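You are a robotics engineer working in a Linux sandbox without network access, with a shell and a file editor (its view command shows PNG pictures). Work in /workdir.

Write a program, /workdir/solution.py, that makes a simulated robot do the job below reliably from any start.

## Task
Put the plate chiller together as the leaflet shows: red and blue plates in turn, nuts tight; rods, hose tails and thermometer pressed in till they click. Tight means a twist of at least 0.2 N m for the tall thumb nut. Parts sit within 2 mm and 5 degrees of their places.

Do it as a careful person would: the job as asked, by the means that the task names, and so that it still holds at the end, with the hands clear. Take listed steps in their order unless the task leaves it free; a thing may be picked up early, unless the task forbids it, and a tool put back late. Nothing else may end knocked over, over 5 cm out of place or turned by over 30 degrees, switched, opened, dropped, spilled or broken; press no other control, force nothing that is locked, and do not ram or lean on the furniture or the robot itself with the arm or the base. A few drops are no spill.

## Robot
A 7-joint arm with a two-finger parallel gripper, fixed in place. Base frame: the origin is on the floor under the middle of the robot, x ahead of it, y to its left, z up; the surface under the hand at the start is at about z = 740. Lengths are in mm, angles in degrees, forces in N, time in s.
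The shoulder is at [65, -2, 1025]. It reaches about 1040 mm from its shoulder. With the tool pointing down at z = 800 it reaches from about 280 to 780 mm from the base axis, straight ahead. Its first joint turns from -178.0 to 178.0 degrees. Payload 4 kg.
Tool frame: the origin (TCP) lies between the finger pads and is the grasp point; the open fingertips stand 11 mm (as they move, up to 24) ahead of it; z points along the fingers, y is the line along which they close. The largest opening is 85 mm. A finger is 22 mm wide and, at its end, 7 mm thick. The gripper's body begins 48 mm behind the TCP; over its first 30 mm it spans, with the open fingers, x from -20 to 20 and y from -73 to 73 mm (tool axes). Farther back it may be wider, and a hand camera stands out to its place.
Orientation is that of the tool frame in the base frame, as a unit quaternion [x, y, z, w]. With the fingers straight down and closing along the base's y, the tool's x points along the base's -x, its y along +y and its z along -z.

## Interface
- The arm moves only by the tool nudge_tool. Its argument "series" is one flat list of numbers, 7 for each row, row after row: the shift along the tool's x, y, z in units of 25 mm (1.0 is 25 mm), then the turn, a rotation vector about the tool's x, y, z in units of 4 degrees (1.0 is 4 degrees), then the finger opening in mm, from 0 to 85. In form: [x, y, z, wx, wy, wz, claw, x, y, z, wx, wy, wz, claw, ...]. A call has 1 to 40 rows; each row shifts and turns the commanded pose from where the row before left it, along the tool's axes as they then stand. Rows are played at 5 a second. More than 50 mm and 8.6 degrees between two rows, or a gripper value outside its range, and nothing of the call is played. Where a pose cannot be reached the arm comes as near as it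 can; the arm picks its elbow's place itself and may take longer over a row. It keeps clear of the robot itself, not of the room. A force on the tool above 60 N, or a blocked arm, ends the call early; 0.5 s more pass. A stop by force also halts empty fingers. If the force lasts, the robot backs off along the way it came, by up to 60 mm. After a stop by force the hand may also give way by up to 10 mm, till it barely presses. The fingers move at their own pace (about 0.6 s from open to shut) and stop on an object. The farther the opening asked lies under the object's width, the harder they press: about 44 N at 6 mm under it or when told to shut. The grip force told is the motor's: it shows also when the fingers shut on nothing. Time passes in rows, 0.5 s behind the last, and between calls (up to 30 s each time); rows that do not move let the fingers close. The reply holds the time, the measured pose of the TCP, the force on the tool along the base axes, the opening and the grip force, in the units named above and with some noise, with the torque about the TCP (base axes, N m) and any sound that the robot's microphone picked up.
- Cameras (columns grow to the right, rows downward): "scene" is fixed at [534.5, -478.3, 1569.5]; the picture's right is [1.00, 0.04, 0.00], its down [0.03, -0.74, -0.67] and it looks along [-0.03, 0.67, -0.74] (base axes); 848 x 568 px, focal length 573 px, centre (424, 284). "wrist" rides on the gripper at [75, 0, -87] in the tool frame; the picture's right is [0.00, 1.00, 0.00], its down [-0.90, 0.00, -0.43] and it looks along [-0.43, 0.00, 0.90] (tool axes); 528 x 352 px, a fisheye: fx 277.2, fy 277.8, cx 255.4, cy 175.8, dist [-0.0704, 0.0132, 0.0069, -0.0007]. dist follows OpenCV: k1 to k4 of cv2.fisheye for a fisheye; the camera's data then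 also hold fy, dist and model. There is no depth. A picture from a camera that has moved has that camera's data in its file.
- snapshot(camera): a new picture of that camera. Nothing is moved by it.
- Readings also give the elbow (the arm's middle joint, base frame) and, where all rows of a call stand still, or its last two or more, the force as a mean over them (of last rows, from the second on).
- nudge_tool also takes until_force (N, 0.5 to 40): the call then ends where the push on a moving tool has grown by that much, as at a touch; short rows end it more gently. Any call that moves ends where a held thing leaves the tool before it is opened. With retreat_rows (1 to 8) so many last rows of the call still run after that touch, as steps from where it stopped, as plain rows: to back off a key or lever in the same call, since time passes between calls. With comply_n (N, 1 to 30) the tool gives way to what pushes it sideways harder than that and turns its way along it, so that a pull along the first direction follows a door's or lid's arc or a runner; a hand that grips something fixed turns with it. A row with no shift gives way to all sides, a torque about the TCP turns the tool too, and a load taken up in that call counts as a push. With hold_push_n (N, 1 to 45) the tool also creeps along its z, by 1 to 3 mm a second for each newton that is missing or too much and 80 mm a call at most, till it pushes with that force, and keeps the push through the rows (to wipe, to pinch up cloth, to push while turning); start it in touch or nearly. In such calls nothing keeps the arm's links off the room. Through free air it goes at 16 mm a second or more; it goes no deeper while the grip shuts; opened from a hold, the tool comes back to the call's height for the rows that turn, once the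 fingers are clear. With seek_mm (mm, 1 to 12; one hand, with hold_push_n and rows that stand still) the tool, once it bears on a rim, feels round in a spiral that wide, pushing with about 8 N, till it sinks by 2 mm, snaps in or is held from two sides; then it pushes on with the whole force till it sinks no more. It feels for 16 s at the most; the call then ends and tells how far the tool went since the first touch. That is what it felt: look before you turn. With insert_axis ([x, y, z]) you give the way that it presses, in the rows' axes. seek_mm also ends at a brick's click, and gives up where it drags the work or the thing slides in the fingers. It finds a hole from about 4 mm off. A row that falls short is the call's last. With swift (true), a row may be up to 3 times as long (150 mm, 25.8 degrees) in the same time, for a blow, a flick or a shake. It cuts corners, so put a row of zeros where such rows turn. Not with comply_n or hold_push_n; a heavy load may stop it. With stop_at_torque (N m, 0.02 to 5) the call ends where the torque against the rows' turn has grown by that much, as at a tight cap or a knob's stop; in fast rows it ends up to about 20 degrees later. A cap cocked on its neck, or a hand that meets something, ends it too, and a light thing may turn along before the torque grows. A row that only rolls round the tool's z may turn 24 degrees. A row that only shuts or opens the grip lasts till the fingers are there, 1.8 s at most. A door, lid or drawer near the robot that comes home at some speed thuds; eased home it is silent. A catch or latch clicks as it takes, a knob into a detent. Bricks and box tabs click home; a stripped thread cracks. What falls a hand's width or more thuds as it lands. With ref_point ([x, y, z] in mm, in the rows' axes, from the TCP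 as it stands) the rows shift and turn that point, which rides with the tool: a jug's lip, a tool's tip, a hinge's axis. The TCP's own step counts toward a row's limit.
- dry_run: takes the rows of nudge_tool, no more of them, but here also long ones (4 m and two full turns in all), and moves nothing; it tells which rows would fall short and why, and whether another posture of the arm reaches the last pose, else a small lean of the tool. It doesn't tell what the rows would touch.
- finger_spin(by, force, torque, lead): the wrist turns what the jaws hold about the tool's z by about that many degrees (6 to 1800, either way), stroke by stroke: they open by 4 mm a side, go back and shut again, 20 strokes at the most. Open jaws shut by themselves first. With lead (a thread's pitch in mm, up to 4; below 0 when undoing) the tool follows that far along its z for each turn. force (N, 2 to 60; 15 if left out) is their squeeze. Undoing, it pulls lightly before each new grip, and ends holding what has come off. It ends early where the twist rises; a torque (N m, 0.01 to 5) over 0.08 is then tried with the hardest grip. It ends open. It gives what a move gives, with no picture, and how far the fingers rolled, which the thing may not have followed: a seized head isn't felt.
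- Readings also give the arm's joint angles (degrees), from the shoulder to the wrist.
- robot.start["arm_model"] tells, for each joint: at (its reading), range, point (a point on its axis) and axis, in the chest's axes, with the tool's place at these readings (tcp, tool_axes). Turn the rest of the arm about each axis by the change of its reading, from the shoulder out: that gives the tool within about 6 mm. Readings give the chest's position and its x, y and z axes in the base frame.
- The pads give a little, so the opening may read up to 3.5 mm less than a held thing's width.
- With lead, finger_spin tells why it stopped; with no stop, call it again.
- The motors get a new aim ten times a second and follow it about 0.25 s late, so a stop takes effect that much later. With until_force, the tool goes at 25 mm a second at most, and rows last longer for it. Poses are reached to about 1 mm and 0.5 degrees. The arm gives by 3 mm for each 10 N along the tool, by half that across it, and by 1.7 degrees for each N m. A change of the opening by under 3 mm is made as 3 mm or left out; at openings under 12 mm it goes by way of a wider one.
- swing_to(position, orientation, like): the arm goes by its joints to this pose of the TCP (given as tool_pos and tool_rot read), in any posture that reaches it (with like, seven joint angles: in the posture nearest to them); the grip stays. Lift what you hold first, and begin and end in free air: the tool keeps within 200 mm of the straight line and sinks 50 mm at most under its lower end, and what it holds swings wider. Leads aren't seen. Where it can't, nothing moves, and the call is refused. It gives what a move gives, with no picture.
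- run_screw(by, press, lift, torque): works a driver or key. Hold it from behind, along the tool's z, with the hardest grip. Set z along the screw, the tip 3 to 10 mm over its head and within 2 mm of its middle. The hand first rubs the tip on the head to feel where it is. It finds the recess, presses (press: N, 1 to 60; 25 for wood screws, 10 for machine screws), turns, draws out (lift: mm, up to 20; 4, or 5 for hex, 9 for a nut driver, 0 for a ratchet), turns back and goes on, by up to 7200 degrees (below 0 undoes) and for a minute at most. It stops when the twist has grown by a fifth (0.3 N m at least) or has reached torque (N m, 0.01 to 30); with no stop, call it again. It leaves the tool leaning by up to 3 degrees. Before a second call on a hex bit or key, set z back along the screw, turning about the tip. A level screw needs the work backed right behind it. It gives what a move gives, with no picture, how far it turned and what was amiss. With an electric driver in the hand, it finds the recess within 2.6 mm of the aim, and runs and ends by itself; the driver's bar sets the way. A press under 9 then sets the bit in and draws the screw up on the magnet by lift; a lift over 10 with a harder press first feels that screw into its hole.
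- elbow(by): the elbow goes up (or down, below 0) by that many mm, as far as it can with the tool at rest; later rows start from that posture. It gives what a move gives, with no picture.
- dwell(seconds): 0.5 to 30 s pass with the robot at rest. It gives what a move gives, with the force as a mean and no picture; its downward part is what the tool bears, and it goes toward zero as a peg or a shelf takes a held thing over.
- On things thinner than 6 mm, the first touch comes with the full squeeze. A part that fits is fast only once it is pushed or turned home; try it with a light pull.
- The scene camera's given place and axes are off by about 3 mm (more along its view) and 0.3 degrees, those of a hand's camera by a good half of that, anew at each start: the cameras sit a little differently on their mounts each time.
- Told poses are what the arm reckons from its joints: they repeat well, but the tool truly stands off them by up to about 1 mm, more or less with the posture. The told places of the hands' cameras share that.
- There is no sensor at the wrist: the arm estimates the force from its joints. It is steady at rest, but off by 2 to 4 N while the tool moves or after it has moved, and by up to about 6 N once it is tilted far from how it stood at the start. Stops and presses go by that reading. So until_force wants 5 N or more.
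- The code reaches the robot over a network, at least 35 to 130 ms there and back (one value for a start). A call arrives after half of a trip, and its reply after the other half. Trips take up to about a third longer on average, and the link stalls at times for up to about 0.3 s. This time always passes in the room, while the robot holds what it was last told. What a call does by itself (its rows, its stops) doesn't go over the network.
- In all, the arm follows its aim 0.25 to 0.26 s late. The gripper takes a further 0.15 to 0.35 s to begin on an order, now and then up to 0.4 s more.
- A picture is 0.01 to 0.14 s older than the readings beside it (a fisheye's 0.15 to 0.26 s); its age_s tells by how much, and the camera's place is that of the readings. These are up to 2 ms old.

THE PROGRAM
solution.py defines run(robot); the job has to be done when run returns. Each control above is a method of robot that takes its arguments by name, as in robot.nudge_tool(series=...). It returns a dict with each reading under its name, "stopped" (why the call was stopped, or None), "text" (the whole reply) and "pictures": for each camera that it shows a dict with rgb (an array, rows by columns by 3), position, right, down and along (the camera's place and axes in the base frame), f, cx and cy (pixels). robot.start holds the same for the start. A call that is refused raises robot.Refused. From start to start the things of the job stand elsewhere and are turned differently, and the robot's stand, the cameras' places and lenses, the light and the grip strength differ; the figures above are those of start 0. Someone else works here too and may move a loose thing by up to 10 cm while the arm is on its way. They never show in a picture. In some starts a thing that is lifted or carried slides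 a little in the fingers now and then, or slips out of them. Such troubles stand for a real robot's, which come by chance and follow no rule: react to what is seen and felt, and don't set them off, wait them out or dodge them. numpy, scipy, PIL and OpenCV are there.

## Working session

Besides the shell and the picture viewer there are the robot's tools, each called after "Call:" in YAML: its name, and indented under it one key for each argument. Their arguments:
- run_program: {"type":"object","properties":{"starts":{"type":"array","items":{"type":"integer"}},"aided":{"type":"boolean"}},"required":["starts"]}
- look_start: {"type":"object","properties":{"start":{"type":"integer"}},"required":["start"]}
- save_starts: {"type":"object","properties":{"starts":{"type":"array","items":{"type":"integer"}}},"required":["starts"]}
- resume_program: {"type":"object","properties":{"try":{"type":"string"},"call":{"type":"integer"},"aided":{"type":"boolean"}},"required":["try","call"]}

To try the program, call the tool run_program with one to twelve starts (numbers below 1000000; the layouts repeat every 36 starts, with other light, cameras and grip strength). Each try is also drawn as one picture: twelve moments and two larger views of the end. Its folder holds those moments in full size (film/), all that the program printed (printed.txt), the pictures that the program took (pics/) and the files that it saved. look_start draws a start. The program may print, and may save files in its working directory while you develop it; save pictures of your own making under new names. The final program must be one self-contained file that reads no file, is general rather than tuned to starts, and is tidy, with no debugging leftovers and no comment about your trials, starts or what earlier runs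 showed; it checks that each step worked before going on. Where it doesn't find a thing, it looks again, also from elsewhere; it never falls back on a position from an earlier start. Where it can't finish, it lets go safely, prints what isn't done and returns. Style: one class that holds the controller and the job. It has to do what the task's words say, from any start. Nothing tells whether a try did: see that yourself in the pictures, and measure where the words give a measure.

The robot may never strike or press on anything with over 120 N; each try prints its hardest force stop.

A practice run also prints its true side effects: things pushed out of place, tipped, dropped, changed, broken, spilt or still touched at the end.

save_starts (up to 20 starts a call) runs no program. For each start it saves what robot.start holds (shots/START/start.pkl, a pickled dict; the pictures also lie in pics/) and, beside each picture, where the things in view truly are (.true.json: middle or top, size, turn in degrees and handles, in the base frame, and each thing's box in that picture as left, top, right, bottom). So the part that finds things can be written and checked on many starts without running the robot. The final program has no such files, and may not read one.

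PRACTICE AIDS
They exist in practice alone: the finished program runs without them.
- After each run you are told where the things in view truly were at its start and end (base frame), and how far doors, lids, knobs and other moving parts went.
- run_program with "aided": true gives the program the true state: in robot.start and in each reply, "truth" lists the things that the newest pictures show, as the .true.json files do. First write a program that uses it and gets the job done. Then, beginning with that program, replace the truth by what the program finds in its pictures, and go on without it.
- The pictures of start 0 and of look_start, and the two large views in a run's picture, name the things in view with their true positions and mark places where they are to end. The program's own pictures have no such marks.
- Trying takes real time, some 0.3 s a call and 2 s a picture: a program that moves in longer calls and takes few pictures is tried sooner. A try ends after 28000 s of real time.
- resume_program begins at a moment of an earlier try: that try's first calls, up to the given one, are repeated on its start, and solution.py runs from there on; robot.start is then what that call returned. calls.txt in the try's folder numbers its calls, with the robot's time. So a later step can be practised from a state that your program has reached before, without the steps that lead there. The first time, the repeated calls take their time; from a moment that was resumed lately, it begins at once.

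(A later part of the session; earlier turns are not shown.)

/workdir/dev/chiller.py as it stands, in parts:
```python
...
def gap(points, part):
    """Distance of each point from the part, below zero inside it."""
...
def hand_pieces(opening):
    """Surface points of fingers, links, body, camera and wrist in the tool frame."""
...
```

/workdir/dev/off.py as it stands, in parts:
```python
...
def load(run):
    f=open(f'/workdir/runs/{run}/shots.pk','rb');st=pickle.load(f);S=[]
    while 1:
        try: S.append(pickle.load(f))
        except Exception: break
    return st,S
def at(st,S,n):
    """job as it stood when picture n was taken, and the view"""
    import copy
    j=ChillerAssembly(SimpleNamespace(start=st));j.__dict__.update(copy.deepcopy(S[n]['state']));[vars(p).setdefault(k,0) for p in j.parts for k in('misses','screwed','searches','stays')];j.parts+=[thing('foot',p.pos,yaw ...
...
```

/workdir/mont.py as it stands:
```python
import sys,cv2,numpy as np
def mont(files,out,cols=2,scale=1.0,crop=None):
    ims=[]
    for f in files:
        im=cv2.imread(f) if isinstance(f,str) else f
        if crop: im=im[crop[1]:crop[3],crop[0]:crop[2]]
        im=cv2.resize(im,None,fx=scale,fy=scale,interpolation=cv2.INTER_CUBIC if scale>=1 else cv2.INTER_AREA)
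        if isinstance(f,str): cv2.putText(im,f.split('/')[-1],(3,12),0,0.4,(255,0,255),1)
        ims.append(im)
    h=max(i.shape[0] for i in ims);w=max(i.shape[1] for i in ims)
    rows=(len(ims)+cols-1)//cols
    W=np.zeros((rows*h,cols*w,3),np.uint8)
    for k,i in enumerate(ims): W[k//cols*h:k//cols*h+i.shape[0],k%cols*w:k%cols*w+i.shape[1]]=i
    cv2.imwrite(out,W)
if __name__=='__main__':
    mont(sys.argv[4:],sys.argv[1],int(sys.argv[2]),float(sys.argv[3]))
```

```bash
cd /workdir; for f in runs/01[3-9]_*/log.txt; do grep -A40 "DROP.*gasket\|gasket plate slipped" $f | grep "DROP.*gasket\|gasket plate slipped\| search: .*gasket\|not to be seen" | cut -c1-150 | sed "s|^|$(basename $(dirname $f)) |"; done | sed 's/  */ /g'
```

```text
016_start10 245.9 DROP red gasket plate [150.1 622.4 773.7] y129.1 t0.0 m0.76 row 25 of 30
016_start10 286.9 search: #31 red gasket plate [216.5 687.7 775.3] y129.5 t11.7 m0.39
016_start10 312.5 search: #34 red gasket plate [217.4 676.5 761.2] y127.6 t9.3 m0.35
016_start10 336.3 search: #37 red gasket plate [215.6 676.2 752.9] y128.9 t1.7 m0.66
016_start18 704.2 DROP red gasket plate [494.7 309.6 780. ] y133.9 t3.1 m0.72 row 1 of 6
016_start18 726.6 search: #52 red gasket plate [494. 309.1 759.3] y134.8 t3.2 m0.68
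016_start18 781.6 search: #57 red gasket plate [497. 310.3 759.2] y133.8 t3.1 m0.68
016_start25 223.9 DROP red gasket plate [115.8 398.8 773.1] y140.3 t0.3 m0.77 row 1 of 6
016_start25 252.2 search: #20 red gasket plate [116.4 399.9 753.5] y140.5 t2.2 m0.67
016_start25 438.0 DROP blue gasket plate [779.5 20.7 771.9] y120.9 t0.2 m0.71 row 14 of 16
016_start25 455.8 search: #38 blue gasket plate [769.7 20.2 754.5] y120.7 t0.5 m0.65
016_start27 514.5 DROP red gasket plate [149.9 514.5 773.5] y132.7 t0.3 m0.71 row 3 of 6
016_start27 545.2 search: #41 red gasket plate [150.6 514.8 754.5] y132.5 t0.8 m0.65
016_start28 226.4 DROP red gasket plate [137.9 632.9 773.5] y138.4 t0.3 m0.71 row 30 of 32
016_start28 283.2 !! search a red gasket plate is not to be seen [ 206.5 324.2 1040.6] [ 47.6 -4.6 -16.3 114.8 -2.1 51.5 2.3]
016_start28 348.8 !! search a red gasket plate is not to be seen [ 161. 340.7 1042.6] [ 37.6 -4.9 -32.4 114. -4.3 52.2 5.1]
016_start3 350.2 DROP red gasket plate [376.1 539. 773.8] y131.5 t0.1 m0.59 row 5 of 6
016_start3 380.6 search: #34 red gasket plate [375.8 537.9 754.8] y131.3 t0.8 m0.61
016_start3 399.2 !! send the red gasket plate slipped out of the fingers [393.3 523.8 858.5] [60.5 51.8 6.5 60.2 -5. 68.7 64.3]
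016_start3 421.6 search: #37 red gasket plate [376.4 537.3 754.1] y129.7 t0.5 m0.61
016_start30 369.9 !! send the blue gasket plate slipped out of the fingers [690.4 186.7 899.7] [ 27.3 57.5 33.7 44.8 -28.3 83.6 -38.4]
016_start30 387.4 search: #32 blue gasket plate [691.5 187.5 755.1] y148.1 t1.9 m0.67
016_start30 467.0 DROP red gasket plate [204.6 664.3 773.7] y138.8 t0.2 m0.75 row 4 of 6
016_start30 495.1 search: #39 red gasket plate [205.4 664.8 754.6] y138.0 t1.1 m0.68
016_start32 249.6 DROP blue gasket plate [697. -57.3 774.4] y133.3 t0.2 m0.74 row 1 of 6
016_start32 273.0 search: #25 blue gasket plate [694. -57.8 754.7] y133.8 t0.1 m0.62
016_start32 440.6 DROP blue gasket plate [760.4 1.7 774.1] y133.4 t0.3 m0.71 row 22 of 24
016_start32 467.1 search: #41 blue gasket plate [571.8 229.8 802.3] y-143.6 t11.8 m0.62
016_start33 858.6 DROP blue gasket plate [ 584.2 -383.4 773.1] y91.7 t0.2 m0.74 row 12 of 15
016_start33 879.5 search: #62 blue gasket plate [523.6 -80.3 781.4] y92.4 t2.7 m0.68
016_start34 651.2 DROP red gasket plate [241.7 583.5 772.1] y134.2 t0.3 m0.69 row 2 of 6
016_start34 682.0 search: #49 red gasket plate [242.4 583.5 753.9] y134.4 t0.8 m0.65
016_start6 736.2 DROP red gasket plate [483.8 399.5 889.3] y132.0 t4.3 m0.72 row 26 of 37
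016_start6 771.4 search: #55 red gasket plate [481.8 399.4 831.7] y81.9 t0.3 m0.63
016_start6 826.6 search: #60 red gasket plate [483.7 397.9 769.3] y131.6 t4.4 m0.64
018_start56 296.9 !! send the red gasket plate slipped out of the fingers [461.1 184.9 783.1] [ -3.6 48.5 -44.5 105.6 46.7 46.1 47.8]
018_start56 324.7 search: #29 red gasket plate [461.1 185.4 754. ] y113.5 t0.0 m0.96
018_start67 457.2 !! send the blue gasket plate slipped out of the fingers [689. -53.9 858.1] [ -4.7 53. 0.8 57.4 -0.7 69.5 -15.9]
018_start67 473.1 search: #42 blue gasket plate [692.6 -87.1 754. ] y149.1 t0.0 m0.97
018_start90 225.9 !! send the red gasket plate slipped out of the fingers [318.5 550.7 855.5] [ 55. 52.2 -21.7 63.6 18.5 67.5 20.3]
018_start90 244.0 search: #22 red gasket plate [300.1 567.9 754. ] y107.2 t0.0 m0.93
018_start93 158.3 !! send the red gasket plate slipped out of the fingers [317.3 588.5 900.5] [ 56.1 55.8 -28.8 49. 23.7 79.6 56.9]
018_start93 183.7 search: #16 red gasket plate [317. 586.5 754. ] y134.6 t0.0 m0.93
018_start93 205.3 !! send the red gasket plate slipped out of the fingers [338.4 569.8 857.7] [65.5 53.5 3.9 56.4 -3.3 70.2 61.1]
018_start93 227.0 search: #19 red gasket plate [317.4 586.9 754. ] y134.3 t0.0 m0.93
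018_start93 454.2 !! send the blue gasket plate slipped out of the fingers [725.3 52.7 856.9] [ 5.2 59.3 2.4 44.2 -2.1 76.6 -31.5]
018_start93 498.3 search: #42 blue gasket plate [749.6 -10.4 754. ] y150.9 t0.0 m0.93
019_start100 242.7 DROP red gasket plate [195.5 700.1 771.5] y138.2 t0.1 m0.73 row 6 of 30
019_start100 290.8 search: #26 red gasket plate [249.9 672.4 753.7] y-66.5 t8.0 m0.79
019_start100 350.6 search: #32 red gasket plate [250.7 673. 753.7] y-66.6 t8.3 m0.78
019_start102 440.2 DROP red gasket plate [231.3 692.6 774. ] y139.1 t0.0 m0.73 row 11 of 15
019_start102 506.0 search: #39 red gasket plate [417.7 551.3 775.9] y-55.7 t48.5 m0.75
019_start103 397.6 DROP blue gasket plate [775.8 20. 773.6] y144.4 t0.1 m0.68 row 2 of 6
019_start103 420.8 search: #35 blue gasket plate [773. 19.1 754. ] y143.9 t0.0 m0.88
019_start106 288.4 DROP blue gasket plate [776.1 144.1 773.7] y141.4 t0.2 m0.73 row 11 of 15
019_start106 340.3 search: #27 blue gasket plate [595.5 289.3 785. ] y153.5 t29.6 m0.78
019_start108 229.3 !! send the red gasket plate slipped out of the fingers [415.1 392.2 857.6] [ 49.1 40.1 2.4 84.7 -2.1 55.3 -20.8]
019_start108 244.6 search: #22 red gasket plate [403.8 403.3 740. ] y36.2 t0.0 m0.93
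019_start108 316.4 search: #28 red gasket plate [404.1 402.9 740. ] y36.1 t0.0 m0.79
019_start108 497.2 !! send the red gasket plate slipped out of the fingers [459. 346.9 860.9] [ 61.7 43.4 36.5 85.5 -28. 60.5 -36.8]
019_start108 549.1 !! search a red gasket plate is not to be seen [ 193.8 330.5 1042.7] [ 28.7 -4.8 -35.2 113.7 -4.9 52.3 6. ]
019_start108 608.2 !! search a red gasket plate is not to be seen [ 146.3 344.9 1042.5] [ 43.5 -4.8 -29. 114.1 -4.3 52.1 5.1]
019_start108 608.2 !! GIVEN UP plate a red gasket plate is not to be seen
019_start109 165.7 !! send the red gasket plate slipped out of the fingers [327.1 553.4 856.6] [ 54. 52.9 -22.7 62.2 19. 68.2 59.5]
019_start109 185.2 search: #16 red gasket plate [291. 597.9 750. ] y133.7 t5.9 m0.70
019_start109 396.4 !! send the blue gasket plate slipped out of the fingers [608.9 81. 788.5] [ 32.1 55.1 44.8 83.2 -42.3 59.2 -41.8]
019_start109 416.5 search: #35 blue gasket plate [609.3 80.1 754. ] y116.0 t0.0 m0.84
```

```bash
cd /workdir; sed -n 318,352p dev/src/10_head.py
```

```text
        for a, b in zip(loop, np.roll(loop, -1, 0)):
            straight(a, b, part.colour + 'ness', True)
        for x in (-1, 1):
            ring(64 * x, -14.5 * x * side, 3.5, 9, part.colour + 'ness', True)
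    elif part.kind == 'leaflet':
        corners = [(-213, 0, 200), (-213, 0, 0), (213, 0, 0), (213, 0, 200)]
        for a, b in zip(corners, corners[1:]):
            straight(a, b)
    else:
        for x, y, a, b, low, high in BOXES.get(part.kind, []):
            corners = np.array([(x - a, y - b), (x + a, y - b), (x + a, y + b), (x - a, y + b)], float)
            for start, end in zip(corners, np.roll(corners, -1, 0)):
                near = (eye[:2] - start) @ [end[1] - start[1], start[0] - end[0]] > 0
                z = low if near and part.kind != 'base' else high
                straight((*start, z), (*end, z))
                outer = gap(lines[-1][0] * [1, 1, 0] + (low + high) / 2 * UP, thing(part.kind, 0, np.eye(3))) > -0.1
                lines[-1] = (lines[-1][0][outer], lines[-1][1][outer], 'any', False)
    for x, y, low, high, radius in ROUNDS.get(part.kind, []) if part.kind != 'cover' else []:
        spread = np.degrees(np.arccos(min(1, radius / level_distance(eye, (x, y)))))
        for side in (-spread, spread):
            flank = [x, y, 0] + yawed(heading(eye - [x, y, 0]) + side) @ [radius, 0, 0]
            straight(flank + low * UP, flank + high * UP)
        for z in {'base': [], 'rod': {0, 75} & {low, high}, 'thermometer': {low, high} if low else []}.get(part.kind, [low, high]):
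            ring(x, y, z, radius)
    for circle in CIRCLES.get(part.kind, []):
        ring(*circle)
    return lines


@lru_cache(None)
def probes(kind, colour):
    """Points from a part's middle: where its tint shows, just beside that, and on its surface."""
    part, body = thing(kind, 0, np.eye(3), colour), np.concatenate(pieces(kind))
    cloud = np.random.default_rng(0).uniform(body.min(0) - 10, body.max(0) + 10, (6000, 3))
    if kind == 'plate':
```

```bash
cd /workdir; for s in 104 100 105 110 111; do echo "== $s"; grep -n "!!\|DROP" runs/019_start$s/log.txt | sed 's/  */ /g' | cut -c1-190; done
```

```text
== 104
221: 417.4 !! take the pressure plate is not where it was [340.5 186.2 805. ] [ 34.3 27.9 1.2 126. -1.1 25.9 -74.6]
297: 552.9 DROP thumb nut [832.6 158.8 759.8] y0.0 t0.2 m0.56 row 5 of 17
299: 557.2 !! travel the thumb nut was let fall [730.1 196.4 870.1] [12.7 54.2 0.1 54.3 -9.4 61. 41.5]
416: 903.0 !! take the red hose tail is not where it was [622.4 60. 796.8] [ 15.1 44.5 -6.3 101.7 63.2 33. 68.7]
429: 947.2 DROP red hose tail [659.3 39.4 769.4] y-108.9 t90.0 m0.49 row 3 of 6
430: 950.8 !! travel the red hose tail was let fall [638.1 56.2 900.2] [ 51.5 41.4 44.7 103.1 15.2 22.3 -71.3]
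526:1184.8 !! fetch no hose tail could be taken [687.1 149.7 805.9] [13.6 58.5 0.9 55.8 -0.9 65.9 -1.4]
584:1306.5 !! fetch no hose tail could be taken [688. 149.3 805.2] [13.2 58.7 0.2 55.5 -0.4 66. -2. ]
645:1428.7 !! fetch no hose tail could be taken [689. 150.6 805.5] [13.1 58.9 -0.3 54.9 0. 66.4 -2.2]
== 100
125: 242.7 DROP red gasket plate [195.5 700.1 771.5] y138.2 t0.1 m0.73 row 6 of 30
127: 247.6 !! travel the red gasket plate was let fall [314.4 633.3 857.6] [ 63.8 63.8 -16.1 36. 14.5 81.8 13.2]
144: 306.2 !! take the fingers met something beside the red gasket plate [250.6 671.8 772.9] [ 64.8 67. -18.9 46.3 11.8 63.7 36.9]
334: 702.2 DROP thumb nut [809. 377.2 760.1] y-0.0 t0.1 m0.73 row 8 of 9
335: 706.4 !! travel the thumb nut was let fall [630.5 296.7 796.3] [25.5 46. -1.6 97.6 -7.2 6.6 10.4]
391: 950.7 !! take the thumb nut is not where it was [343.3 365.2 788.4] [ 93.6 49.8 17.9 131.5 116.8 37.3 -8.1]
427:1116.0 !! take the thumb nut is not where it was [342.9 364.7 786.7] [ 94. 50.3 18. 131.4 116.2 37.5 -7.9]
589:1628.2 DROP blue hose tail [557.7 173.4 769.3] y39.3 t89.9 m0.62 row 13 of 17
590:1634.2 !! travel the blue hose tail was let fall [681.5 6.2 788.9] [-43.1 80.8 -48. 61.5 -11.8 61.9 110.4]
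624:1751.7 !! travel the hand met something on its way [695.5 31. 809.9] [-26.5 80.3 -41.2 35.5 -5.4 87.1 102.5]
== 105
236: 477.6 !! take the thumb nut is not where it was [485.4 80.5 802.7] [-13.9 42.4 -37.1 106.6 36.1 43.5 31.7]
312: 672.4 DROP thumb nut [ 620. -244.2 760.5] y-0.0 t0.1 m0.53 row 11 of 13
313: 677.9 !! travel the thumb nut was let fall [557.4 -10.7 874.1] [ -0.7 35.5 1.3 90.3 -1.1 54.6 -17.9]
328: 740.5 !! search a thumb nut is not to be seen [ 361.7 188.5 1043.1] [ -7.4 -4.8 -35.6 113.6 -4.6 52.6 5.3]
== 110
170: 329.4 !! take the red gasket plate is not where it was [563.8 436.5 790.2] [41.4 63.1 1.7 48.5 -1.6 68.6 45. ]
214: 430.2 !! take the red gasket plate is not where it was [477.4 444.4 789.9] [46.9 54.8 0.4 67.4 -0.3 57.8 38.4]
277: 563.2 DROP thumb nut [374.2 32.6 760.1] y0.0 t0.0 m0.47 row 9 of 12
279: 568.2 !! travel the thumb nut was let fall [652.3 47.6 874.5] [ 12. 47.1 15.6 67.9 -12.5 66.4 23.6]
315: 696.4 DROP thumb nut [570.9 224.7 760.8] y0.0 t0.0 m0.51 row 10 of 15
316: 701.8 !! travel the thumb nut was let fall [567.2 135.2 873.1] [ 24.2 38.8 15.8 85.1 -11.6 57.7 14.3]
499:1208.7 !! take the blue hose tail is not where it was [527.9 183.1 790.1] [ 29.5 60.6 -13.3 68.1 34.5 82.5 28.3]
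556:1377.6 !! take the red hose tail is not where it was [ 683.6 -119.6 797.7] [-20.1 68.9 11.1 42. -36.3 86.5 -54.4]
570:1424.4 !! take the fingers missed the red hose tail [ 661.9 -121.4 768.1] [-18.3 68.2 17.1 50.5 -42. 82.4 -47.7]
599:1528.3 DROP red hose tail [684.9 -74.5 846.8] y-104.1 t0.1 m0.53 row 5 of 6
600:1532.0 !! travel the red hose tail was let fall [625.2 27.9 890.5] [ 0.8 42.5 -3.4 73.1 2.3 64.7 10.3]
625:1614.3 !! take the red hose tail is not where it was [689.7 -63. 797.2] [ 6.3 70.9 -0.3 37.2 26. 88.3 55. ]
666:1728.1 DROP thermometer [606.2 -78.3 761.3] y28.9 t42.6 m0.84 row 9 of 12
667:1733.1 !! travel the thermometer was let fall [607. 87.8 877.6] [-11. 38.2 -20.9 90.3 0.5 43.1 50. ]
== 111
259: 482.8 DROP thumb nut [647.5 373.2 760.2] y0.0 t0.0 m0.57 row 5 of 15
261: 487.1 !! travel the thumb nut was let fall [557. 329.1 870.6] [ 27.1 48.5 -13.4 66.2 10.9 66.7 -8.3]
330: 766.0 !! send the thumb nut slipped out of the fingers [551.4 428.2 807.7] [ 71. 75.9 38.2 41.2 8.2 80.8 -29.4]
383: 984.8 !! send the thumb nut slipped out of the fingers [513. 443.3 789.2] [ 46.6 62.9 23.9 54.1 -36.3 75.1 -54.6]
466:1187.6 DROP red hose tail [329.6 278.5 768.5] y97.6 t90.0 m0.57 row 16 of 17
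467:1193.7 !! travel the red hose tail was let fall [348.9 314.9 792. ] [ 99.8 65.4 46. 91.1 2.1 61.3 -119.7]
540:1391.4 !! take the fingers missed the blue hose tail [491.9 169.7 781. ] [ 32.9 41.6 17.8 103. -19.3 38.3 -56.8]
605:1563.6 DROP blue hose tail [677.3 225.6 769.7] y112.5 t90.0 m0.57 row 32 of 40
606:1573.2 !! travel the blue hose tail was let fall [667. 185.9 789.6] [-10.6 86.2 -32.1 27.4 -19.3 94.2 101.3]
665:1760.0 DROP thermometer [565.4 8.5 768.2] y-45.2 t1.2 m0.77 row 11 of 14
666:1765.6 !! travel the thermometer was let fall [555.9 295.4 883.1] [28.1 44.2 -4.9 71.3 3.7 64.4 -3.5]
706:2007.1 !! take the thermometer is not where it was [571.4 236.5 904.8] [ 35. 41.7 19.6 73.4 -14.2 67.2 8. ]
732:2168.4 !! take the thermometer is not where it was [548.9 231.8 868.8] [ 44.8 32.4 7. 114.4 73.5 23.2 70.5]
```

```bash
cd /workdir/dev; cat > /tmp/s.py <<'E'
import sys; sys.path.insert(0,'/workdir/dev')
from off import *
st,S=load('019_start108')
for n,pos in((23,[397.8,398.5,768.1]),(29,[397.5,398.6,767.9]),(35,[390.4,394,764.7]),(41,[391.7,396.3,759.3])):
    j,v=at(st,S,n)
    for i,P in enumerate(hand_pieces(59)):
        W=P@j.axes.T+pos
        for p in j.parts:
            g=gap(W,p)
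            if g.min()<8 and p.kind!='plate': print(n,i,p.kind,'%.1f'%g.min(),P[g.argmin()],(W[g.argmin()]-p.pos)@p.axes)
E
python3 /tmp/s.py
```

```text
23 1 base 4.1 [11.  36.7 12.7] [104.1   7.3  15.2]
23 3 rod 2.8 [ 13.5  54.9 -31.9] [-1.5 -6.7 56.3]
23 5 rod 6.8 [ 19.5  45.  -22.5] [-10.8   0.4  46.9]
23 7 rod 4.3 [ 12.   55.8 -39.7] [-0.8 -8.2 64.1]
29 1 base 4.3 [11.  36.7 19. ] [104.3   7.5   8.9]
29 3 rod 3.2 [ 13.5  56.8 -41. ] [-0.1 -7.2 65.5]
29 5 rod 7.2 [ 19.5  45.  -22.5] [-11.2   0.1  47. ]
29 7 rod 4.7 [ 12.   55.8 -39.7] [-1.3 -8.6 64.2]
35 1 base 5.7 [11.  36.7 19. ] [105.7  15.8   5.7]
41 1 base 6.6 [11.  36.7 19. ] [106.6  13.1   0.3]
```

```bash
cd /workdir; for f in runs/01[2-9]_*/log.txt; do grep -A14 "take .*gasket plate \[.* 7[45][0-2]\.[0-9 ]\] \|take .*gasket.* t[1-9][0-9]\." $f | grep "take .*gasket\|take:\|!!\|sight_hold" | cut -c1-150 | sed "s|^|$(basename $(dirname $f)) |"; done | sed 's/  */ /g' | head -60
```

```text
016_start10 286.9 take red gasket plate [216.5 687.7 775.3] y129.5 t11.7 m0.39 lean 12 open 60 cost 15.9
016_start10 293.7 !! take the red gasket plate is not where it was [211.5 684.9 810. ] [80.3 60.6 -2.6 51.6 12.7 60.5 42.3]
016_start10 320.4 !! draw_nearer there is no way to grip the gasket plate [212.3 656.3 878.7] [80. 59.8 10.3 39.1 -8.7 81.7 3.2]
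016_start32 467.1 take blue gasket plate [571.8 229.8 802.3] y-143.6 t11.8 m0.62 lean 12 open 60 cost 10.2
016_start32 485.1 take: open 55.9 F30 at [-0.6 0. 7.6]
016_start32 487.9 sight_hold: #43 at [-0.7 -0.3 8. ] m0.72 tilt 0.3
019_start106 366.9 take blue gasket plate [595.5 289.3 785. ] y153.5 t29.6 m0.78 lean 30 open 60 cost 9.5
019_start106 382.5 take: open 55.4 F58 at [-0.3 0. 7.5]
019_start106 386.1 sight_hold: #30 at [0.4 0.3 8.2] m0.65 tilt 0.6
019_start108 244.6 take red gasket plate [403.8 403.3 740. ] y36.2 t0.0 m0.93 lean 0 open 60 cost 26.6
019_start108 263.3 !! take the fingers met something beside the red gasket plate [397.8 398.5 768.1] [ 50.4 47.5 1.5 89.9 -1.9 42.8 -11.8]
019_start108 316.4 take red gasket plate [404.1 402.9 740. ] y36.1 t0.0 m0.79 lean 0 open 60 cost 34.5
019_start108 335.3 !! take the fingers met something beside the red gasket plate [397.5 398.6 767.9] [ 57. 47.7 12.1 90.3 -12.8 43.4 -3.2]
019_start108 388.2 take red gasket plate [403.8 403.2 740. ] y36.2 t0.0 m0.86 lean 0 open 60 cost 43.7
019_start108 414.5 !! take the fingers missed the red gasket plate [393. 393.2 768.2] [ 61.9 47.8 20.3 92.2 -21.9 44. 4.4]
019_start108 468.5 take red gasket plate [404.4 404.8 740. ] y36.3 t0.0 m0.84 lean 0 open 60 cost 51.3
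019_start108 494.7 take: open 56.1 F42 at [16.3 0. 20.4]
019_start108 497.2 !! send the red gasket plate slipped out of the fingers [459. 346.9 860.9] [ 61.7 43.4 36.5 85.5 -28. 60.5 -36.8]
019_start109 185.2 take red gasket plate [291. 597.9 750. ] y133.7 t5.9 m0.70 lean 6 open 60 cost 11.8
019_start109 207.1 take: open 55.7 F45 at [-0.1 0. 11.2]
019_start109 211.4 sight_hold: #18 at [ 0.1 -0.5 11.3] m0.66 tilt 0.4
```

```bash
cd /workdir; L(){ grep -v "travel:\|swing:\|twist" runs/019_start$1/log.txt | awk -v a=$2 -v b=$3 '$1+0>=a && $1+0<=b && $1 ~ /^[0-9]/' | sed 's/  */ /g' | cut -c1-170; }; L 104 1060 1215; echo; L 104 1428 1520
```

```text
1067.0 feel: short -0.7 at [684.8 196.1 794.2] e[-0.4 -0. -0.7] ()
1068.1 confirm: #82 True blue hose tail [687.8 181.8 748.9] y101.6 t90.0 m0.48
1070.9 feel: short -0.8 at [684. 199.8 766.6] e[ 0.1 -0.9 -0.9] ()
1073.5 take: open 17.9 F40 at [21.2 0. 14.4]
1080.4 > [690.1 150.7 767. ] F [-0.4, -0.3, 0.1] g 17.9 ['stopped in row 9: touch']
1080.4 feel: short 2.5 at [690.1 150.7 767. ] e[-0.7 -0.5 2.5] (5.0, 3.0)
1083.8 plan_turn: to [689.2 150.9 766. ] lean 0 width 18 cpu 125
1083.8 take blue hose tail [708. 154.4 748.9] y-168.2 t90.0 m0.48 lean 0 open 34 cost 0.0
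1090.0 feel: short -0.6 at [687.1 149.6 793.4] e[-0.4 -0.6 -0.6] ()
1091.1 confirm: #83 True blue hose tail [707.6 150.9 748.9] y-167.6 t90.0 m0.51
1093.7 feel: short -0.4 at [686.4 145.7 765.6] e[-0.7 -0.7 -0.4] ()
1096.0 take: open 17.7 F40 at [21.8 -0. 16.9]
1100.1 > [688.9 150.2 765.7] F [-1.3, 0.8, -1.1] g 17.7 ['stopped in row 9: touch']
1100.1 feel: short 2.7 at [688.9 150.2 765.7] e[-0.3 -0.7 2.7] (5.0, 3.0)
1103.6 plan_turn: to [689.2 150.9 766. ] lean 0 width 18 cpu 128
1103.6 take blue hose tail [709.8 153.6 748.9] y-168.3 t90.0 m0.51 lean 0 open 34 cost 0.0
1110.1 feel: short -0.2 at [688.5 148.4 793.8] e[-0.7 -0.9 -0.2] ()
1111.2 confirm: #84 True blue hose tail [710. 156.9 748.9] y-168.2 t90.0 m0.52
1113.8 feel: short -0.1 at [689.5 152. 765.9] e[ 0. -0.6 -0.1] ()
1116.3 take: open 17.9 F40 at [21.3 -0. 16.9]
1120.2 feel: short 3.0 at [689.5 150.5 766. ] e[ 0.3 -0.4 3. ] (5.0, 3.0)
1123.6 plan_turn: to [689.2 150.9 766. ] lean 0 width 18 cpu 131
1123.6 take blue hose tail [709.5 153.8 748.9] y-168.4 t90.0 m0.52 lean 0 open 34 cost 0.0
1130.4 feel: short -1.3 at [688.5 148.5 792.7] e[-0.4 -1.1 -1.3] ()
1131.5 confirm: #85 True blue hose tail [710.5 151.7 748.9] y-168.4 t90.0 m0.54
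1134.1 feel: short -0.4 at [689.6 147.1 765.6] e[-0.3 -0.3 -0.4] ()
1136.5 take: open 17.2 F40 at [21.5 -0. 16.4]
1140.7 > [688.6 149.8 765.1] F [-1.5, 1.1, -0.3] g 17.2 ['stopped in row 9: touch']
1140.7 feel: short 2.1 at [688.6 149.8 765.1] e[-0.6 -1.1 2.1] (5.0, 3.0)
1144.0 plan_turn: to [689.2 150.9 766. ] lean 0 width 18 cpu 134
1144.0 take blue hose tail [709.4 153.3 748.9] y-168.4 t90.0 m0.54 lean 0 open 34 cost 0.0
1150.8 feel: short -0.3 at [688.6 148.6 793.7] e[-0.2 -0.4 -0.3] ()
1152.0 confirm: #86 True blue hose tail [709.7 153.4 748.9] y-168.6 t90.0 m0.52
1154.6 feel: short -0.1 at [688.1 148.8 765.9] e[-1. -0.4 -0.1] ()
1157.4 take: open 17.2 F40 at [21.9 -0. 17.3]
1161.4 > [688.5 150. 766.3] F [-1.7, 0.0, 0.8] g 17.2 ['stopped in row 9: touch']
1161.4 feel: short 3.3 at [688.5 150. 766.3] e[-0.7 -0.9 3.3] (5.0, 3.0)
1164.7 plan_turn: to [689.2 150.9 766. ] lean 0 width 18 cpu 136
1164.7 take blue hose tail [709.5 153.8 748.9] y-168.4 t90.0 m0.52 lean 0 open 34 cost 0.0
1171.2 feel: short -0.5 at [688.2 149.5 793.5] e[-0.7 -0.1 -0.5] ()
1172.3 confirm: #87 True blue hose tail [709.3 153.3 748.9] y-168.0 t90.0 m0.52
1175.0 feel: short -0.6 at [687.6 149.2 765.4] e[-1.2 0.3 -0.6] ()
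1177.3 take: open 17.2 F40 at [21.7 -0. 16.8]
1181.5 > [687.8 150.4 765.4] F [0.0, 0.3, 0.9] g 17.2 ['stopped in row 9: touch']
1181.5 feel: short 2.4 at [687.8 150.4 765.4] e[-1.4 -0.5 2.4] (5.0, 3.0)
1184.8 !! fetch no hose tail could be taken [687.1 149.7 805.9] [13.6 58.5 0.9 55.8 -0.9 65.9 -1.4]
1186.5 plan_turn: to [689.2 150.9 766. ] lean 0 width 18 cpu 139
1186.5 take blue hose tail [708. 154.1 748.9] y-168.6 t90.0 m0.52 lean 0 open 34 cost 0.0
1192.6 feel: short -0.4 at [687.1 149.9 793.6] e[-0.3 -0.1 -0.4] ()
1193.6 confirm: #88 True blue hose tail [708.4 154. 748.9] y-168.5 t90.0 m0.50
1196.3 feel: short -0.1 at [687.2 149.7 765.9] e[-0.6 -0.1 -0.1] ()
1198.8 take: open 17.2 F40 at [21.8 -0. 16.9]
1202.9 > [687.8 150.6 766.1] F [-0.9, 1.3, -0.2] g 17.2 ['stopped in row 9: touch']
1202.9 feel: short 3.1 at [687.8 150.6 766.1] e[-1.4 -0.3 3.1] (5.0, 3.0)
1206.2 plan_turn: to [689.2 150.9 766. ] lean 0 width 18 cpu 142
1206.2 take blue hose tail [708.2 154.9 748.9] y-168.6 t90.0 m0.50 lean 0 open 34 cost 0.0
1212.9 feel: short -0.5 at [687.2 150.5 793.5] e[-0.4 -0.3 -0.5] ()
1213.9 confirm: #89 True blue hose tail [708.2 154.7 748.9] y-168.7 t90.0 m0.54

1428.7 !! fetch no hose tail could be taken [689. 150.6 805.5] [13.1 58.9 -0.3 54.9 0. 66.4 -2.2]
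1430.3 plan_turn: to [689.2 150.8 766. ] lean 0 width 18 cpu 172
1430.3 take blue hose tail [709.9 154.9 748.9] y-169.0 t90.0 m0.52 lean 0 open 34 cost 0.0
1436.1 feel: short -0.2 at [689. 150.5 793.8] e[-0.3 -0.4 -0.2] ()
1437.2 confirm: #100 True blue hose tail [710. 154.5 748.9] y-169.1 t90.0 m0.52
1439.8 feel: short -0.1 at [689.7 150. 765.9] e[ 0.3 -0.6 -0.1] ()
1442.2 take: open 17.2 F40 at [20.9 -0. 16.8]
1446.2 > [689.2 150.9 765.6] F [-1.3, 0.9, 1.1] g 17.2 ['stopped in row 9: touch']
1446.2 feel: short 2.6 at [689.2 150.9 765.6] e[-0. 0.1 2.6] (5.0, 3.0)
1449.4 plan_turn: to [689.2 150.8 766. ] lean 0 width 18 cpu 175
1449.4 take blue hose tail [709.8 154.9 748.9] y-169.4 t90.0 m0.52 lean 0 open 34 cost 0.1
1455.9 feel: short -0.2 at [688.7 151.2 793.8] e[-0.4 0.2 -0.2] ()
1457.0 confirm: #101 True blue hose tail [710. 154.4 748.9] y-169.1 t90.0 m0.50
1459.6 feel: short -0.3 at [689. 150.6 765.7] e[-0.3 0.2 -0.3] ()
1462.0 take: open 17.2 F39 at [21.4 -0. 16.7]
1465.8 feel: short 2.3 at [689.4 150.6 765.3] e[ 0.2 -0.2 2.3] (5.0, 3.0)
1469.2 plan_turn: to [689.2 150.8 766. ] lean 0 width 18 cpu 177
1469.2 take blue hose tail [710.3 154.6 748.9] y-169.4 t90.0 m0.50 lean 0 open 34 cost 0.1
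1475.9 feel: short -0.4 at [689.6 150.8 793.6] e[-0.1 0.1 -0.4] ()
1477.0 confirm: #102 True blue hose tail [710.5 154.6 748.9] y-169.1 t90.0 m0.51
1479.6 feel: short -0.1 at [689.2 150.5 765.9] e[-0.7 -0.1 -0.1] ()
1482.4 take: open 17.2 F40 at [21.5 -0. 17.1]
1486.2 feel: short 3.0 at [689.2 150.7 766. ] e[-0. -0.1 3. ] (5.0, 3.0)
1489.7 plan_turn: to [689.2 150.8 766. ] lean 0 width 18 cpu 180
1489.7 take blue hose tail [710.4 154.7 748.9] y-169.4 t90.0 m0.51 lean 0 open 34 cost 0.1
1496.5 feel: short -0.6 at [689.4 150.6 793.4] e[-0.3 -0.3 -0.6] ()
1497.6 confirm: #103 True blue hose tail [710.5 154.3 748.9] y-169.7 t90.0 m0.50
1500.2 feel: short -0.6 at [689.9 150.1 765.4] e[ 0.1 -0.5 -0.6] ()
1502.5 take: open 17.2 F40 at [21.1 -0. 16.5]
1506.7 > [689.3 150.5 765.8] F [0.1, 2.4, 0.6] g 17.2 ['stopped in row 9: touch']
1506.7 feel: short 2.8 at [689.3 150.5 765.8] e[ 0.1 -0.3 2.8] (5.0, 3.0)
1510.0 plan_turn: to [688.3 180.9 765.5] lean 60 width 18 cpu 183
1510.0 take blue hose tail [710.1 154.3 748.9] y-169.9 t90.0 m0.50 lean 30 open 34 cost 11.1
```

```bash
cd /workdir; L(){ grep -v "swing:\|twist" runs/019_start$1/log.txt | awk -v a=$2 -v b=$3 '$1+0>=a && $1+0<=b && $1 ~ /^[0-9]/' | sed 's/  */ /g' | cut -c1-170; }; L 100 1690 1790; echo; L 100 290 372 | grep -v travel:; echo; L 110 1360 1470 | grep -v travel:;  echo; L 111 1370 1450 | grep -v travel:
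```

```text
1694.2 travel: [688. 113.2 860.5] e[0.4 0.3 0.8] j[-36. 32. 76.]
1695.3 find_anywhere: blue hose tail [669.3 114.8 748.9] y60.2 t90.0 m0.58 s0.46 views [114, 115, 116] cpu 258
1695.3 search: #116 blue hose tail [669.3 114.8 748.9] y60.2 t90.0 m0.58
1695.3 plan_turn: to [704. 44.5 778.6] lean 0 width 16 cpu 262
1695.3 take blue hose tail [669.3 114.8 748.9] y60.2 t90.0 m0.58 lean 0 open 32 cost 10.2
1713.3 travel: [674.1 134.9 814.9] e[ 0.1 -0.2 -1.1] j[ 28. -26. -27.]
1714.9 feel: short -1.3 at [673.5 135.6 792.7] e[-0.5 0.5 -1.3] ()
1716.0 confirm: #117 True blue hose tail [669.2 115.5 748.9] y60.5 t90.0 m0.52
1718.3 feel: short -0.4 at [674. 135.9 778.2] e[ 0.1 0. -0.4] ()
1720.9 take: open 14.3 F44 at [ 6.2 20. 30.7]
1726.6 travel: [703.8 43.7 802.6] e[-0.2 -0.8 -0. ] j[-6. 6. -6.]
1729.3 > [703.5 44. 779.4] F [-2.4, 1.9, 2.5] g 14.3 ['stopped in row 9: touch']
1729.3 feel: short 3.8 at [703.5 44. 779.4] e[-0.5 -0.5 3.8] (5.0, 3.0)
1732.7 plan_turn: to [710.1 5.5 765.5] lean 60 width 18 cpu 265
1732.7 take blue hose tail [709.8 24.1 748.9] y90.3 t90.0 m0.52 lean 30 open 34 cost 5.0
1739.9 travel: [709.1 77.2 816.8] e[-0.4 -0.1 0.4] j[-7. 35. 62.]
1741.5 feel: short 0.1 at [709.3 66.8 797.1] e[-0.3 0.5 -0.2] ()
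1742.6 confirm: #118 True blue hose tail [709.9 21.6 748.9] y90.2 t90.0 m0.61
1745.4 feel: short 0.1 at [709.2 47.2 768.3] e[-0.6 0.1 0. ] ()
1748.0 take: open 17.1 F44 at [-12.6 0. 29.9]
1751.7 > [695.5 31. 809.9] F [-2.6, 0.9, 1.2] g 17.1 ['stopped in row 16: the arm was blocked']
1751.7 !! travel the hand met something on its way [695.5 31. 809.9] [-26.5 80.3 -41.2 35.5 -5.4 87.1 102.5]
1752.8 > [695.2 29.8 822.7] F [-1.3, 0.8, 1.5] g 17.1 ['stopped in row 3: the arm was blocked']
1754.4 > [694.1 31.8 887.3] F [0.2, 0.6, 1.0] g 17.1 ['stopped in row 4: the arm was blocked']
1767.9 travel: [447. 489.2 863.6] e[-0.6 0.1 -0. ] j[ 66. -7. -100.]
1769.0 sight_hold: #119 at [-9.5 -0.1 28.3] m0.66 tilt 60.1
1769.0 confirm: #119 True base [510.5 431.2 740. ] y150.2 t0.0 m0.54
1771.5 line_up: miss [ -0.5 0.3 -16.2]
1773.1 > [448.1 489.2 833.5] F [0.0, 1.7, 2.0] g 17.1 ['stopped in row 5: touch']
1773.1 feel: short 11.3 at [448.1 489.2 833.5] e[ 0.5 0.5 11.3] (7.0, 3.0)

 290.8 find_anywhere: red gasket plate [249.9 672.4 753.7] y-66.5 t8.0 m0.79 s0.69 views [24, 25, 26] cpu 42
 290.8 search: #26 red gasket plate [249.9 672.4 753.7] y-66.5 t8.0 m0.79
 290.8 take red gasket plate [249.9 672.4 753.7] y-66.5 t8.0 m0.79 lean 8 open 60 cost 9.4
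 300.6 feel: short 1.0 at [252.8 669.2 790.3] e[-0.3 0.6 1.1] ()
 301.6 confirm: #27 True red gasket plate [249.9 672.2 753.7] y-66.5 t8.0 m0.73
 303.8 feel: short 0.3 at [250.3 672. 771.7] e[-0.5 0.9 0.5] ()
 306.2 > [250.6 671.8 772.9] F [-1.8, 0.9, 2.6] g 60.5 ['stopped in row 2: touch']
 306.2 feel: short 14.1 at [250.6 671.8 772.9] e[-0.2 0.7 14.1] (5.0, 3.0)
 306.2 !! take the fingers met something beside the red gasket plate [250.6 671.8 772.9] [ 64.8 67. -18.9 46.3 11.8 63.7 36.9]
 308.4 search red gasket plate [249.9 672.2 753.7] y-66.5 t8.0 m0.73
 323.6 find_anywhere: red gasket plate [250.7 673. 753.8] y-66.5 t8.2 m0.80 s0.71 views [28, 29] cpu 46
 350.6 find_anywhere: red gasket plate [250.7 673. 753.7] y-66.6 t8.3 m0.78 s0.69 views [30, 31, 32] cpu 51
 350.6 search: #32 red gasket plate [250.7 673. 753.7] y-66.6 t8.3 m0.78
 350.6 take red gasket plate [250.7 673. 753.7] y-66.6 t8.3 m0.78 lean 8 open 60 cost 13.1
 368.5 feel: short -0.5 at [254.4 671.2 788.9] e[ 0.1 1.9 -0.3] ()
 369.6 confirm: #33 True red gasket plate [250.8 673. 753.7] y-66.4 t8.3 m0.69
 371.8 feel: short -0.6 at [252.2 673.8 770.8] e[ 0.1 2. -0.4] ()

1363.3 > [684.4 -96.2 782.3] F [1.0, -2.1, -0.1] g 17.6 ['stopped in row 4: touch']
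1363.3 feel: short 19.3 at [684.4 -96.2 782.3] e[-0.5 -0.6 19.3] (5.0, 3.0)
1366.7 plan_turn: to [ 672. -189.3 765.5] lean 60 width 18 cpu 175
1366.7 take red hose tail [682.4 -76.5 748.9] y-87.6 t90.0 m0.57 lean 30 open 34 cost 4.8
1376.5 feel: short 0.6 at [ 683.6 -119.4 797.6] e[-0.6 -0.7 0.3] ()
1377.6 confirm: #102 False red hose tail [682.4 -76.5 748.9] y-87.6 t90.0 m0.33
1377.6 !! take the red hose tail is not where it was [ 683.6 -119.6 797.7] [-20.1 68.9 11.1 42. -36.3 86.5 -54.4]
1379.6 search red hose tail [682.4 -76.5 748.9] y-87.6 t90.0 m0.33
1396.0 find_anywhere: red hose tail [660.3 -77.8 748.9] y-88.0 t90.0 m0.61 s0.48 views [103, 104] cpu 178
1396.0 search: #104 red hose tail [660.3 -77.8 748.9] y-88.0 t90.0 m0.61
1396.0 plan_turn: to [671.9 -89.2 786.5] lean 60 width 13 cpu 185
1396.0 take red hose tail [660.3 -77.8 748.9] y-88.0 t90.0 m0.61 lean 30 open 29 cost 9.8
1418.1 feel: short -0.1 at [ 662.7 -138.1 791.3] e[ 0.3 -0.4 -0.3] ()
1419.1 confirm: #105 True red hose tail [660.6 -75.1 748.9] y-88.1 t90.0 m0.50
1421.7 feel: short -0.3 at [ 662. -121.3 768.2] e[-0.2 0.3 -0.1] ()
1424.4 !! take the fingers missed the red hose tail [ 661.9 -121.4 768.1] [-18.3 68.2 17.1 50.5 -42. 82.4 -47.7]
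1426.5 search red hose tail [660.6 -75.1 748.9] y-88.1 t90.0 m0.50
1440.2 find_anywhere: red hose tail [663. -77.7 748.9] y-87.4 t90.0 m0.62 s0.48 views [106, 107] cpu 187

1370.9 > [612.3 260. 872.2] F [-6.3, -3.0, 22.0] g 0.0 ['heard: snap']
1370.9 feel: short 15.9 at [612.3 260. 872.2] e[ 0.9 0.1 15.9] (40.0, 1.0)
1372.4 press_home: clicked True
1372.4 install: done cpu 214 wall 2685
1372.4 install ('tail', None)
1372.4 plan_turn: to [454.7 168.8 778.6] lean 0 width 16 cpu 218
1372.4 take blue hose tail [480.2 151.5 748.9] y38.3 t90.0 m0.47 lean 0 open 32 cost 11.2
1384.7 feel: short -0.3 at [492.1 169.1 793.7] e[-0.1 0.5 -0.3] ()
1385.7 confirm: #103 True blue hose tail [479.6 152.9 748.9] y37.5 t90.0 m0.43
1387.8 feel: short -0.1 at [491.4 171. 778.5] e[-0.4 1.2 -0.1] ()
1391.4 !! take the fingers missed the blue hose tail [491.9 169.7 781. ] [ 32.9 41.6 17.8 103. -19.3 38.3 -56.8]
1393.3 search blue hose tail [479.6 152.9 748.9] y37.5 t90.0 m0.43
1409.0 find_anywhere: blue hose tail [480.3 151.2 748.9] y36.8 t90.0 m0.57 s0.42 views [104, 105] cpu 222
1409.0 search: #105 blue hose tail [480.3 151.2 749.1] y36.8 t90.0 m0.57
1409.0 plan_turn: to [448.6 168.2 776.7] lean 12 width 16 cpu 226
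1409.0 take blue hose tail [480.3 151.2 749.1] y36.8 t90.0 m0.57 lean 12 open 32 cost 13.8
1424.0 feel: short -0.6 at [486.7 174.8 791.3] e[-0.5 -0.6 -0.6] ()
1425.0 confirm: #106 True blue hose tail [481.3 149.9 749.1] y36.9 t90.0 m0.56
1427.0 feel: short -0.2 at [489.4 171.2 776.7] e[-0.6 -0.3 -0.2] ()
1429.3 take: open 14.4 F43 at [ -5.6 -20. 30.8]
1435.3 > [448.5 167.5 777.6] F [-0.4, -1.4, -0.6] g 14.4 ['stopped in row 9: touch']
1435.3 feel: short 3.9 at [448.5 167.5 777.6] e[-0.1 -0.7 3.9] (5.0, 3.0)
1438.6 plan_turn: to [382.6 319.2 765.5] lean 60 width 18 cpu 231
1438.6 take blue hose tail [462.9 149.5 748.9] y96.9 t90.0 m0.56 lean 30 open 34 cost 4.4
```

```bash
cd /workdir; L(){ grep -v "swing:\|twist" runs/019_start$1/log.txt | awk -v a=$2 -v b=$3 '$1+0>=a && $1+0<=b && $1 ~ /^[0-9]/' | sed 's/  */ /g' | cut -c1-170; }; L 100 706 1290 | grep -v "travel:\|feel:"; echo; L 111 1765 2400 | grep -v "travel:\|feel:"
```

```text
 706.4 !! travel the thumb nut was let fall [630.5 296.7 796.3] [25.5 46. -1.6 97.6 -7.2 6.6 10.4]
 709.6 search thumb nut [635.3 299.6 764.1] y-0.1 t0.3 m0.73
 728.5 find_anywhere: thumb nut [670.2 358.5 767. ] y180.0 t180.0 m0.69 s0.41 views [65, 66] cpu 68
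 760.8 find_anywhere: thumb nut [671.2 358.3 767. ] y180.0 t180.0 m0.59 s0.35 views [67, 68, 69] cpu 74
 760.8 search: #69 thumb nut [671.2 358.3 767. ] y180.0 t180.0 m0.59
 760.8 plan_turn: to [373.2 381.7 765. ] lean 50 width 26 cpu 76
 760.8 take thumb nut [671.2 358.3 767. ] y180.0 t180.0 m0.59 lean 45 open 42 cost 8.2
 775.5 confirm: #70 True thumb nut [670.6 359.4 767. ] y180.0 t180.0 m0.50
 781.5 take: open 25.9 F44 at [5.5 0. 6.7]
 792.7 search thumb nut [374.7 380.7 752.7] y-29.8 t90.0 m0.50
 814.7 find_anywhere: thumb nut [372.7 384.4 749. ] y-76.2 t76.0 m0.50 s0.31 views [71, 72] cpu 91
 858.2 find_anywhere: thumb nut [374.3 384.6 746.8] y-33.6 t72.0 m0.54 s0.33 views [73, 74, 75] cpu 109
 858.2 search: #75 thumb nut [374.3 384.6 746.8] y-33.6 t72.0 m0.54
 858.2 plan_turn: to [376.5 373.2 767.5] lean 2 width 26 cpu 112
 858.2 take thumb nut [374.3 384.6 746.8] y-33.6 t72.0 m0.54 lean 15 open 42 cost 4.0
 887.6 confirm: #76 True thumb nut [374.7 383.6 746.8] y-34.3 t72.0 m0.35
 893.0 take: open 25.9 F44 at [22.7 0. 15.9]
 901.7 > [376.4 372.8 767.2] F [-0.9, -0.2, 1.1] g 25.9 ['stopped in row 9: touch']
 905.3 search thumb nut [398.1 377.4 752.7] y-168.5 t90.0 m0.35
 923.3 find_anywhere: thumb nut [398.2 377.7 753.2] y-95.2 t83.4 m0.53 s0.39 views [77, 78] cpu 126
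 923.3 search: #78 thumb nut [398.2 377.7 753.2] y-95.2 t83.4 m0.53
 923.3 plan_turn: to [375.6 380.8 773.6] lean 33 width 26 cpu 129
 923.3 take thumb nut [398.2 377.7 753.2] y-95.2 t83.4 m0.53 lean 50 open 42 cost 8.0
 950.7 confirm: #79 False thumb nut [398.2 377.7 753.2] y-95.2 t83.4 m0.33
 950.7 !! take the thumb nut is not where it was [343.3 365.2 788.4] [ 93.6 49.8 17.9 131.5 116.8 37.3 -8.1]
 952.9 search thumb nut [398.2 377.7 753.2] y-95.2 t83.4 m0.33
 974.3 find_anywhere: thumb nut [399.5 377.7 752.7] y-168.7 t90.0 m0.62 s0.43 views [80, 81] cpu 145
1024.1 find_anywhere: thumb nut [398.9 377.3 753.2] y-91.2 t86.3 m0.53 s0.41 views [82, 83, 84] cpu 166
1024.1 search: #84 thumb nut [398.9 377.3 753.2] y-91.2 t86.3 m0.53
1024.1 plan_turn: to [377. 373.3 765.7] lean 1 width 26 cpu 169
1024.1 take thumb nut [398.9 377.3 753.2] y-91.2 t86.3 m0.53 lean 0 open 42 cost 0.8
1055.9 confirm: #85 True thumb nut [400.3 377. 753.2] y-92.6 t86.3 m0.42
1061.4 take: open 25.9 F43 at [21.5 0. 14.1]
1065.5 > [377.6 373. 767.5] F [-1.3, -0.3, 2.6] g 25.9 ['stopped in row 9: touch']
1068.8 search thumb nut [398.3 377.5 752.7] y-168.3 t90.0 m0.42
1086.7 find_anywhere: thumb nut [398.6 377.5 755.3] y-43.8 t95.6 m0.56 s0.41 views [86, 87] cpu 184
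1086.7 search: #87 thumb nut [398.6 377.5 755.3] y-43.8 t95.6 m0.56
1086.7 plan_turn: to [373.6 382.1 770.9] lean 46 width 26 cpu 187
1086.7 take thumb nut [398.6 377.5 755.3] y-43.8 t95.6 m0.56 lean 50 open 42 cost 8.0
1116.0 confirm: #88 False thumb nut [398.6 377.5 755.3] y-43.8 t95.6 m0.33
1116.0 !! take the thumb nut is not where it was [342.9 364.7 786.7] [ 94. 50.3 18. 131.4 116.2 37.5 -7.9]
1118.3 search thumb nut [398.6 377.5 755.3] y-43.8 t95.6 m0.33
1139.7 find_anywhere: thumb nut [356.4 448.1 752.7] y-146.0 t90.0 m0.57 s0.41 views [89, 90] cpu 197
1184.2 find_anywhere: thumb nut [356.7 447.4 752.7] y-146.1 t90.0 m0.52 s0.39 views [91, 92, 93] cpu 219
1184.2 search: #93 thumb nut [356.7 447.4 752.7] y-146.1 t90.0 m0.52
1184.2 plan_turn: to [352.3 461.3 771.1] lean 45 width 26 cpu 221
1184.2 take thumb nut [356.7 447.4 752.7] y-146.1 t90.0 m0.52 lean 45 open 42 cost 8.0
1216.6 confirm: #94 True thumb nut [360.5 449.3 752.7] y-146.0 t90.0 m0.41
1221.8 take: open 25.5 F44 at [-12.3 0. 31.5]
1249.0 > [353. 445.3 847.4] F [-2.1, 1.4, 1.2] g 25.5 ['out of reach, approached as far as the arm can: row 29 (row 29: joint 5, 7 at its end (1 is at the shoulder)']
1249.8 > [353.9 443.7 847.5] F [-1.3, 1.0, -0.6] g 25.5 ['out of reach, approached as far as the arm can: row 1 (row 1: joint 5, 7 at its end (1 is at the shoulder)']
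1275.1 take thumb nut [360.4 449.7 740. ] y132.4 t0.0 m0.41 lean 0 open 42 cost 0.1
1284.8 confirm: #95 True thumb nut [360.7 449.2 740. ] y132.4 t0.0 m0.54

1765.6 !! travel the thermometer was let fall [555.9 295.4 883.1] [28.1 44.2 -4.9 71.3 3.7 64.4 -3.5]
1767.7 search thermometer [555.7 295.2 841.2] y-15.2 t0.1 m0.77
1782.9 find_anywhere: thermometer [588. 135.8 773.1] y158.8 t121.0 m0.27 s0.18 | thermometer [600. 166.4 785.5] y86.1 t172.2 m0.34 s0.09 views [122, 123] cpu 278
1819.2 find_anywhere: views [124, 125, 126] cpu 285
1859.5 find_anywhere: thermometer [545.6 234.6 834.8] y-85.8 t64.1 m0.29 s0.18 | thermometer [589.4 250. 820.3] y-150.1 t37.9 m0.28 s0.07 views [122, 123, 127, 128, 129, 
1909.4 find_anywhere: thermometer [557.5 231.4 832. ] y20.4 t39.7 m0.29 s0.19 views [134, 135, 136] cpu 341
1966.2 find_anywhere: thermometer [555.9 244.3 830. ] y-31.3 t38.5 m0.27 s0.13 views [137, 138, 139] cpu 375
1966.2 search: #139 thermometer [557.5 231.4 834.2] y20.4 t39.7 m0.29
1966.2 plan_turn: to [482.6 219.4 763.7] lean 3 width 44 cpu 376
1966.2 take thermometer [557.5 231.4 834.2] y20.4 t39.7 m0.29 lean 0 open 60 cost 1.7
2007.1 confirm: #140 False thermometer [557.5 231.4 834.2] y20.4 t39.7 m0.28
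2007.1 !! take the thermometer is not where it was [571.4 236.5 904.8] [ 35. 41.7 19.6 73.4 -14.2 67.2 8. ]
2008.2 search thermometer [557.5 231.4 834.2] y20.4 t39.7 m0.28
2024.6 find_anywhere: thermometer [543.6 241.5 824.6] y-54.6 t96.2 m0.27 s0.13 views [141, 142] cpu 393
2073.8 find_anywhere: thermometer [586.1 227.3 814.4] y178.4 t36.6 m0.29 s0.14 views [143, 144, 145] cpu 420
2128.4 find_anywhere: thermometer [568.3 238.5 826.3] y0.2 t2.8 m0.33 s0.24 views [141, 142, 146, 147, 148, 149, 150, 151, 152] cpu 453
2128.4 search: #152 thermometer [586.1 227.3 817.4] y178.4 t36.6 m0.29
2128.4 take thermometer [586.1 227.3 817.4] y178.4 t36.6 m0.29 lean 37 open 60 cost 8.9
2168.4 confirm: #153 False thermometer [586.1 227.3 817.4] y178.4 t36.6 m0.28
2168.4 !! take the thermometer is not where it was [548.9 231.8 868.8] [ 44.8 32.4 7. 114.4 73.5 23.2 70.5]
2169.5 search thermometer [586.1 227.3 817.4] y178.4 t36.6 m0.28
2195.9 find_anywhere: views [154, 155] cpu 463
2234.1 find_anywhere: thermometer [584. 240.9 828.2] y-157.6 t35.6 m0.47 s0.31 views [154, 155, 156, 157, 158, 159, 160, 161, 162] cpu 497
2281.5 find_anywhere: thermometer [583.4 239.8 828.1] y-157.8 t34.3 m0.55 s0.33 views [163, 164, 165] cpu 518
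2281.5 search: #165 thermometer [583.4 239.8 829.3] y-157.8 t34.3 m0.55
2281.5 take thermometer [583.4 239.8 829.3] y-157.8 t34.3 m0.55 lean 34 open 60 cost 9.6
2314.0 confirm: #166 True thermometer [583. 239.1 829.3] y-157.5 t34.3 m0.61
2319.7 take: open 43.2 F43 at [ 0.1 0. 32.4]
2323.7 sight_hold: #167 at [-0.3 -0.1 33.2] m0.71 tilt 0.1
2323.7 confirm: #167 True base [555.5 294.2 740. ] y134.9 t0.0 m0.58
2326.2 line_up: miss [ 0.2 -0.3 -21.1]
2328.0 > [557. 295.1 845. ] F [-1.4, -1.6, 3.7] g 43.2 ['stopped in row 6: touch']
2331.5 > [556.7 295. 838.6] F [-0.1, -1.2, 1.6] g 43.2 ['the tool went since the first touch: [0.1, 0.2, -6.3]', 'stopped in row 8: it sank and bears again, or is held fr
2331.5 press: 10 [556.7 295. 838.6] F[-0.1, -1.2, 1.6] clicked False
2334.0 > [556.8 295.5 834.1] F [0.3, 0.1, -5.2] g 43.2 ['heard: snap', 'stopped in row 8: touch']
2337.7 press_home: clicked True
2337.7 install: done cpu 520 wall 4444
2339.8 END cpu 520
```

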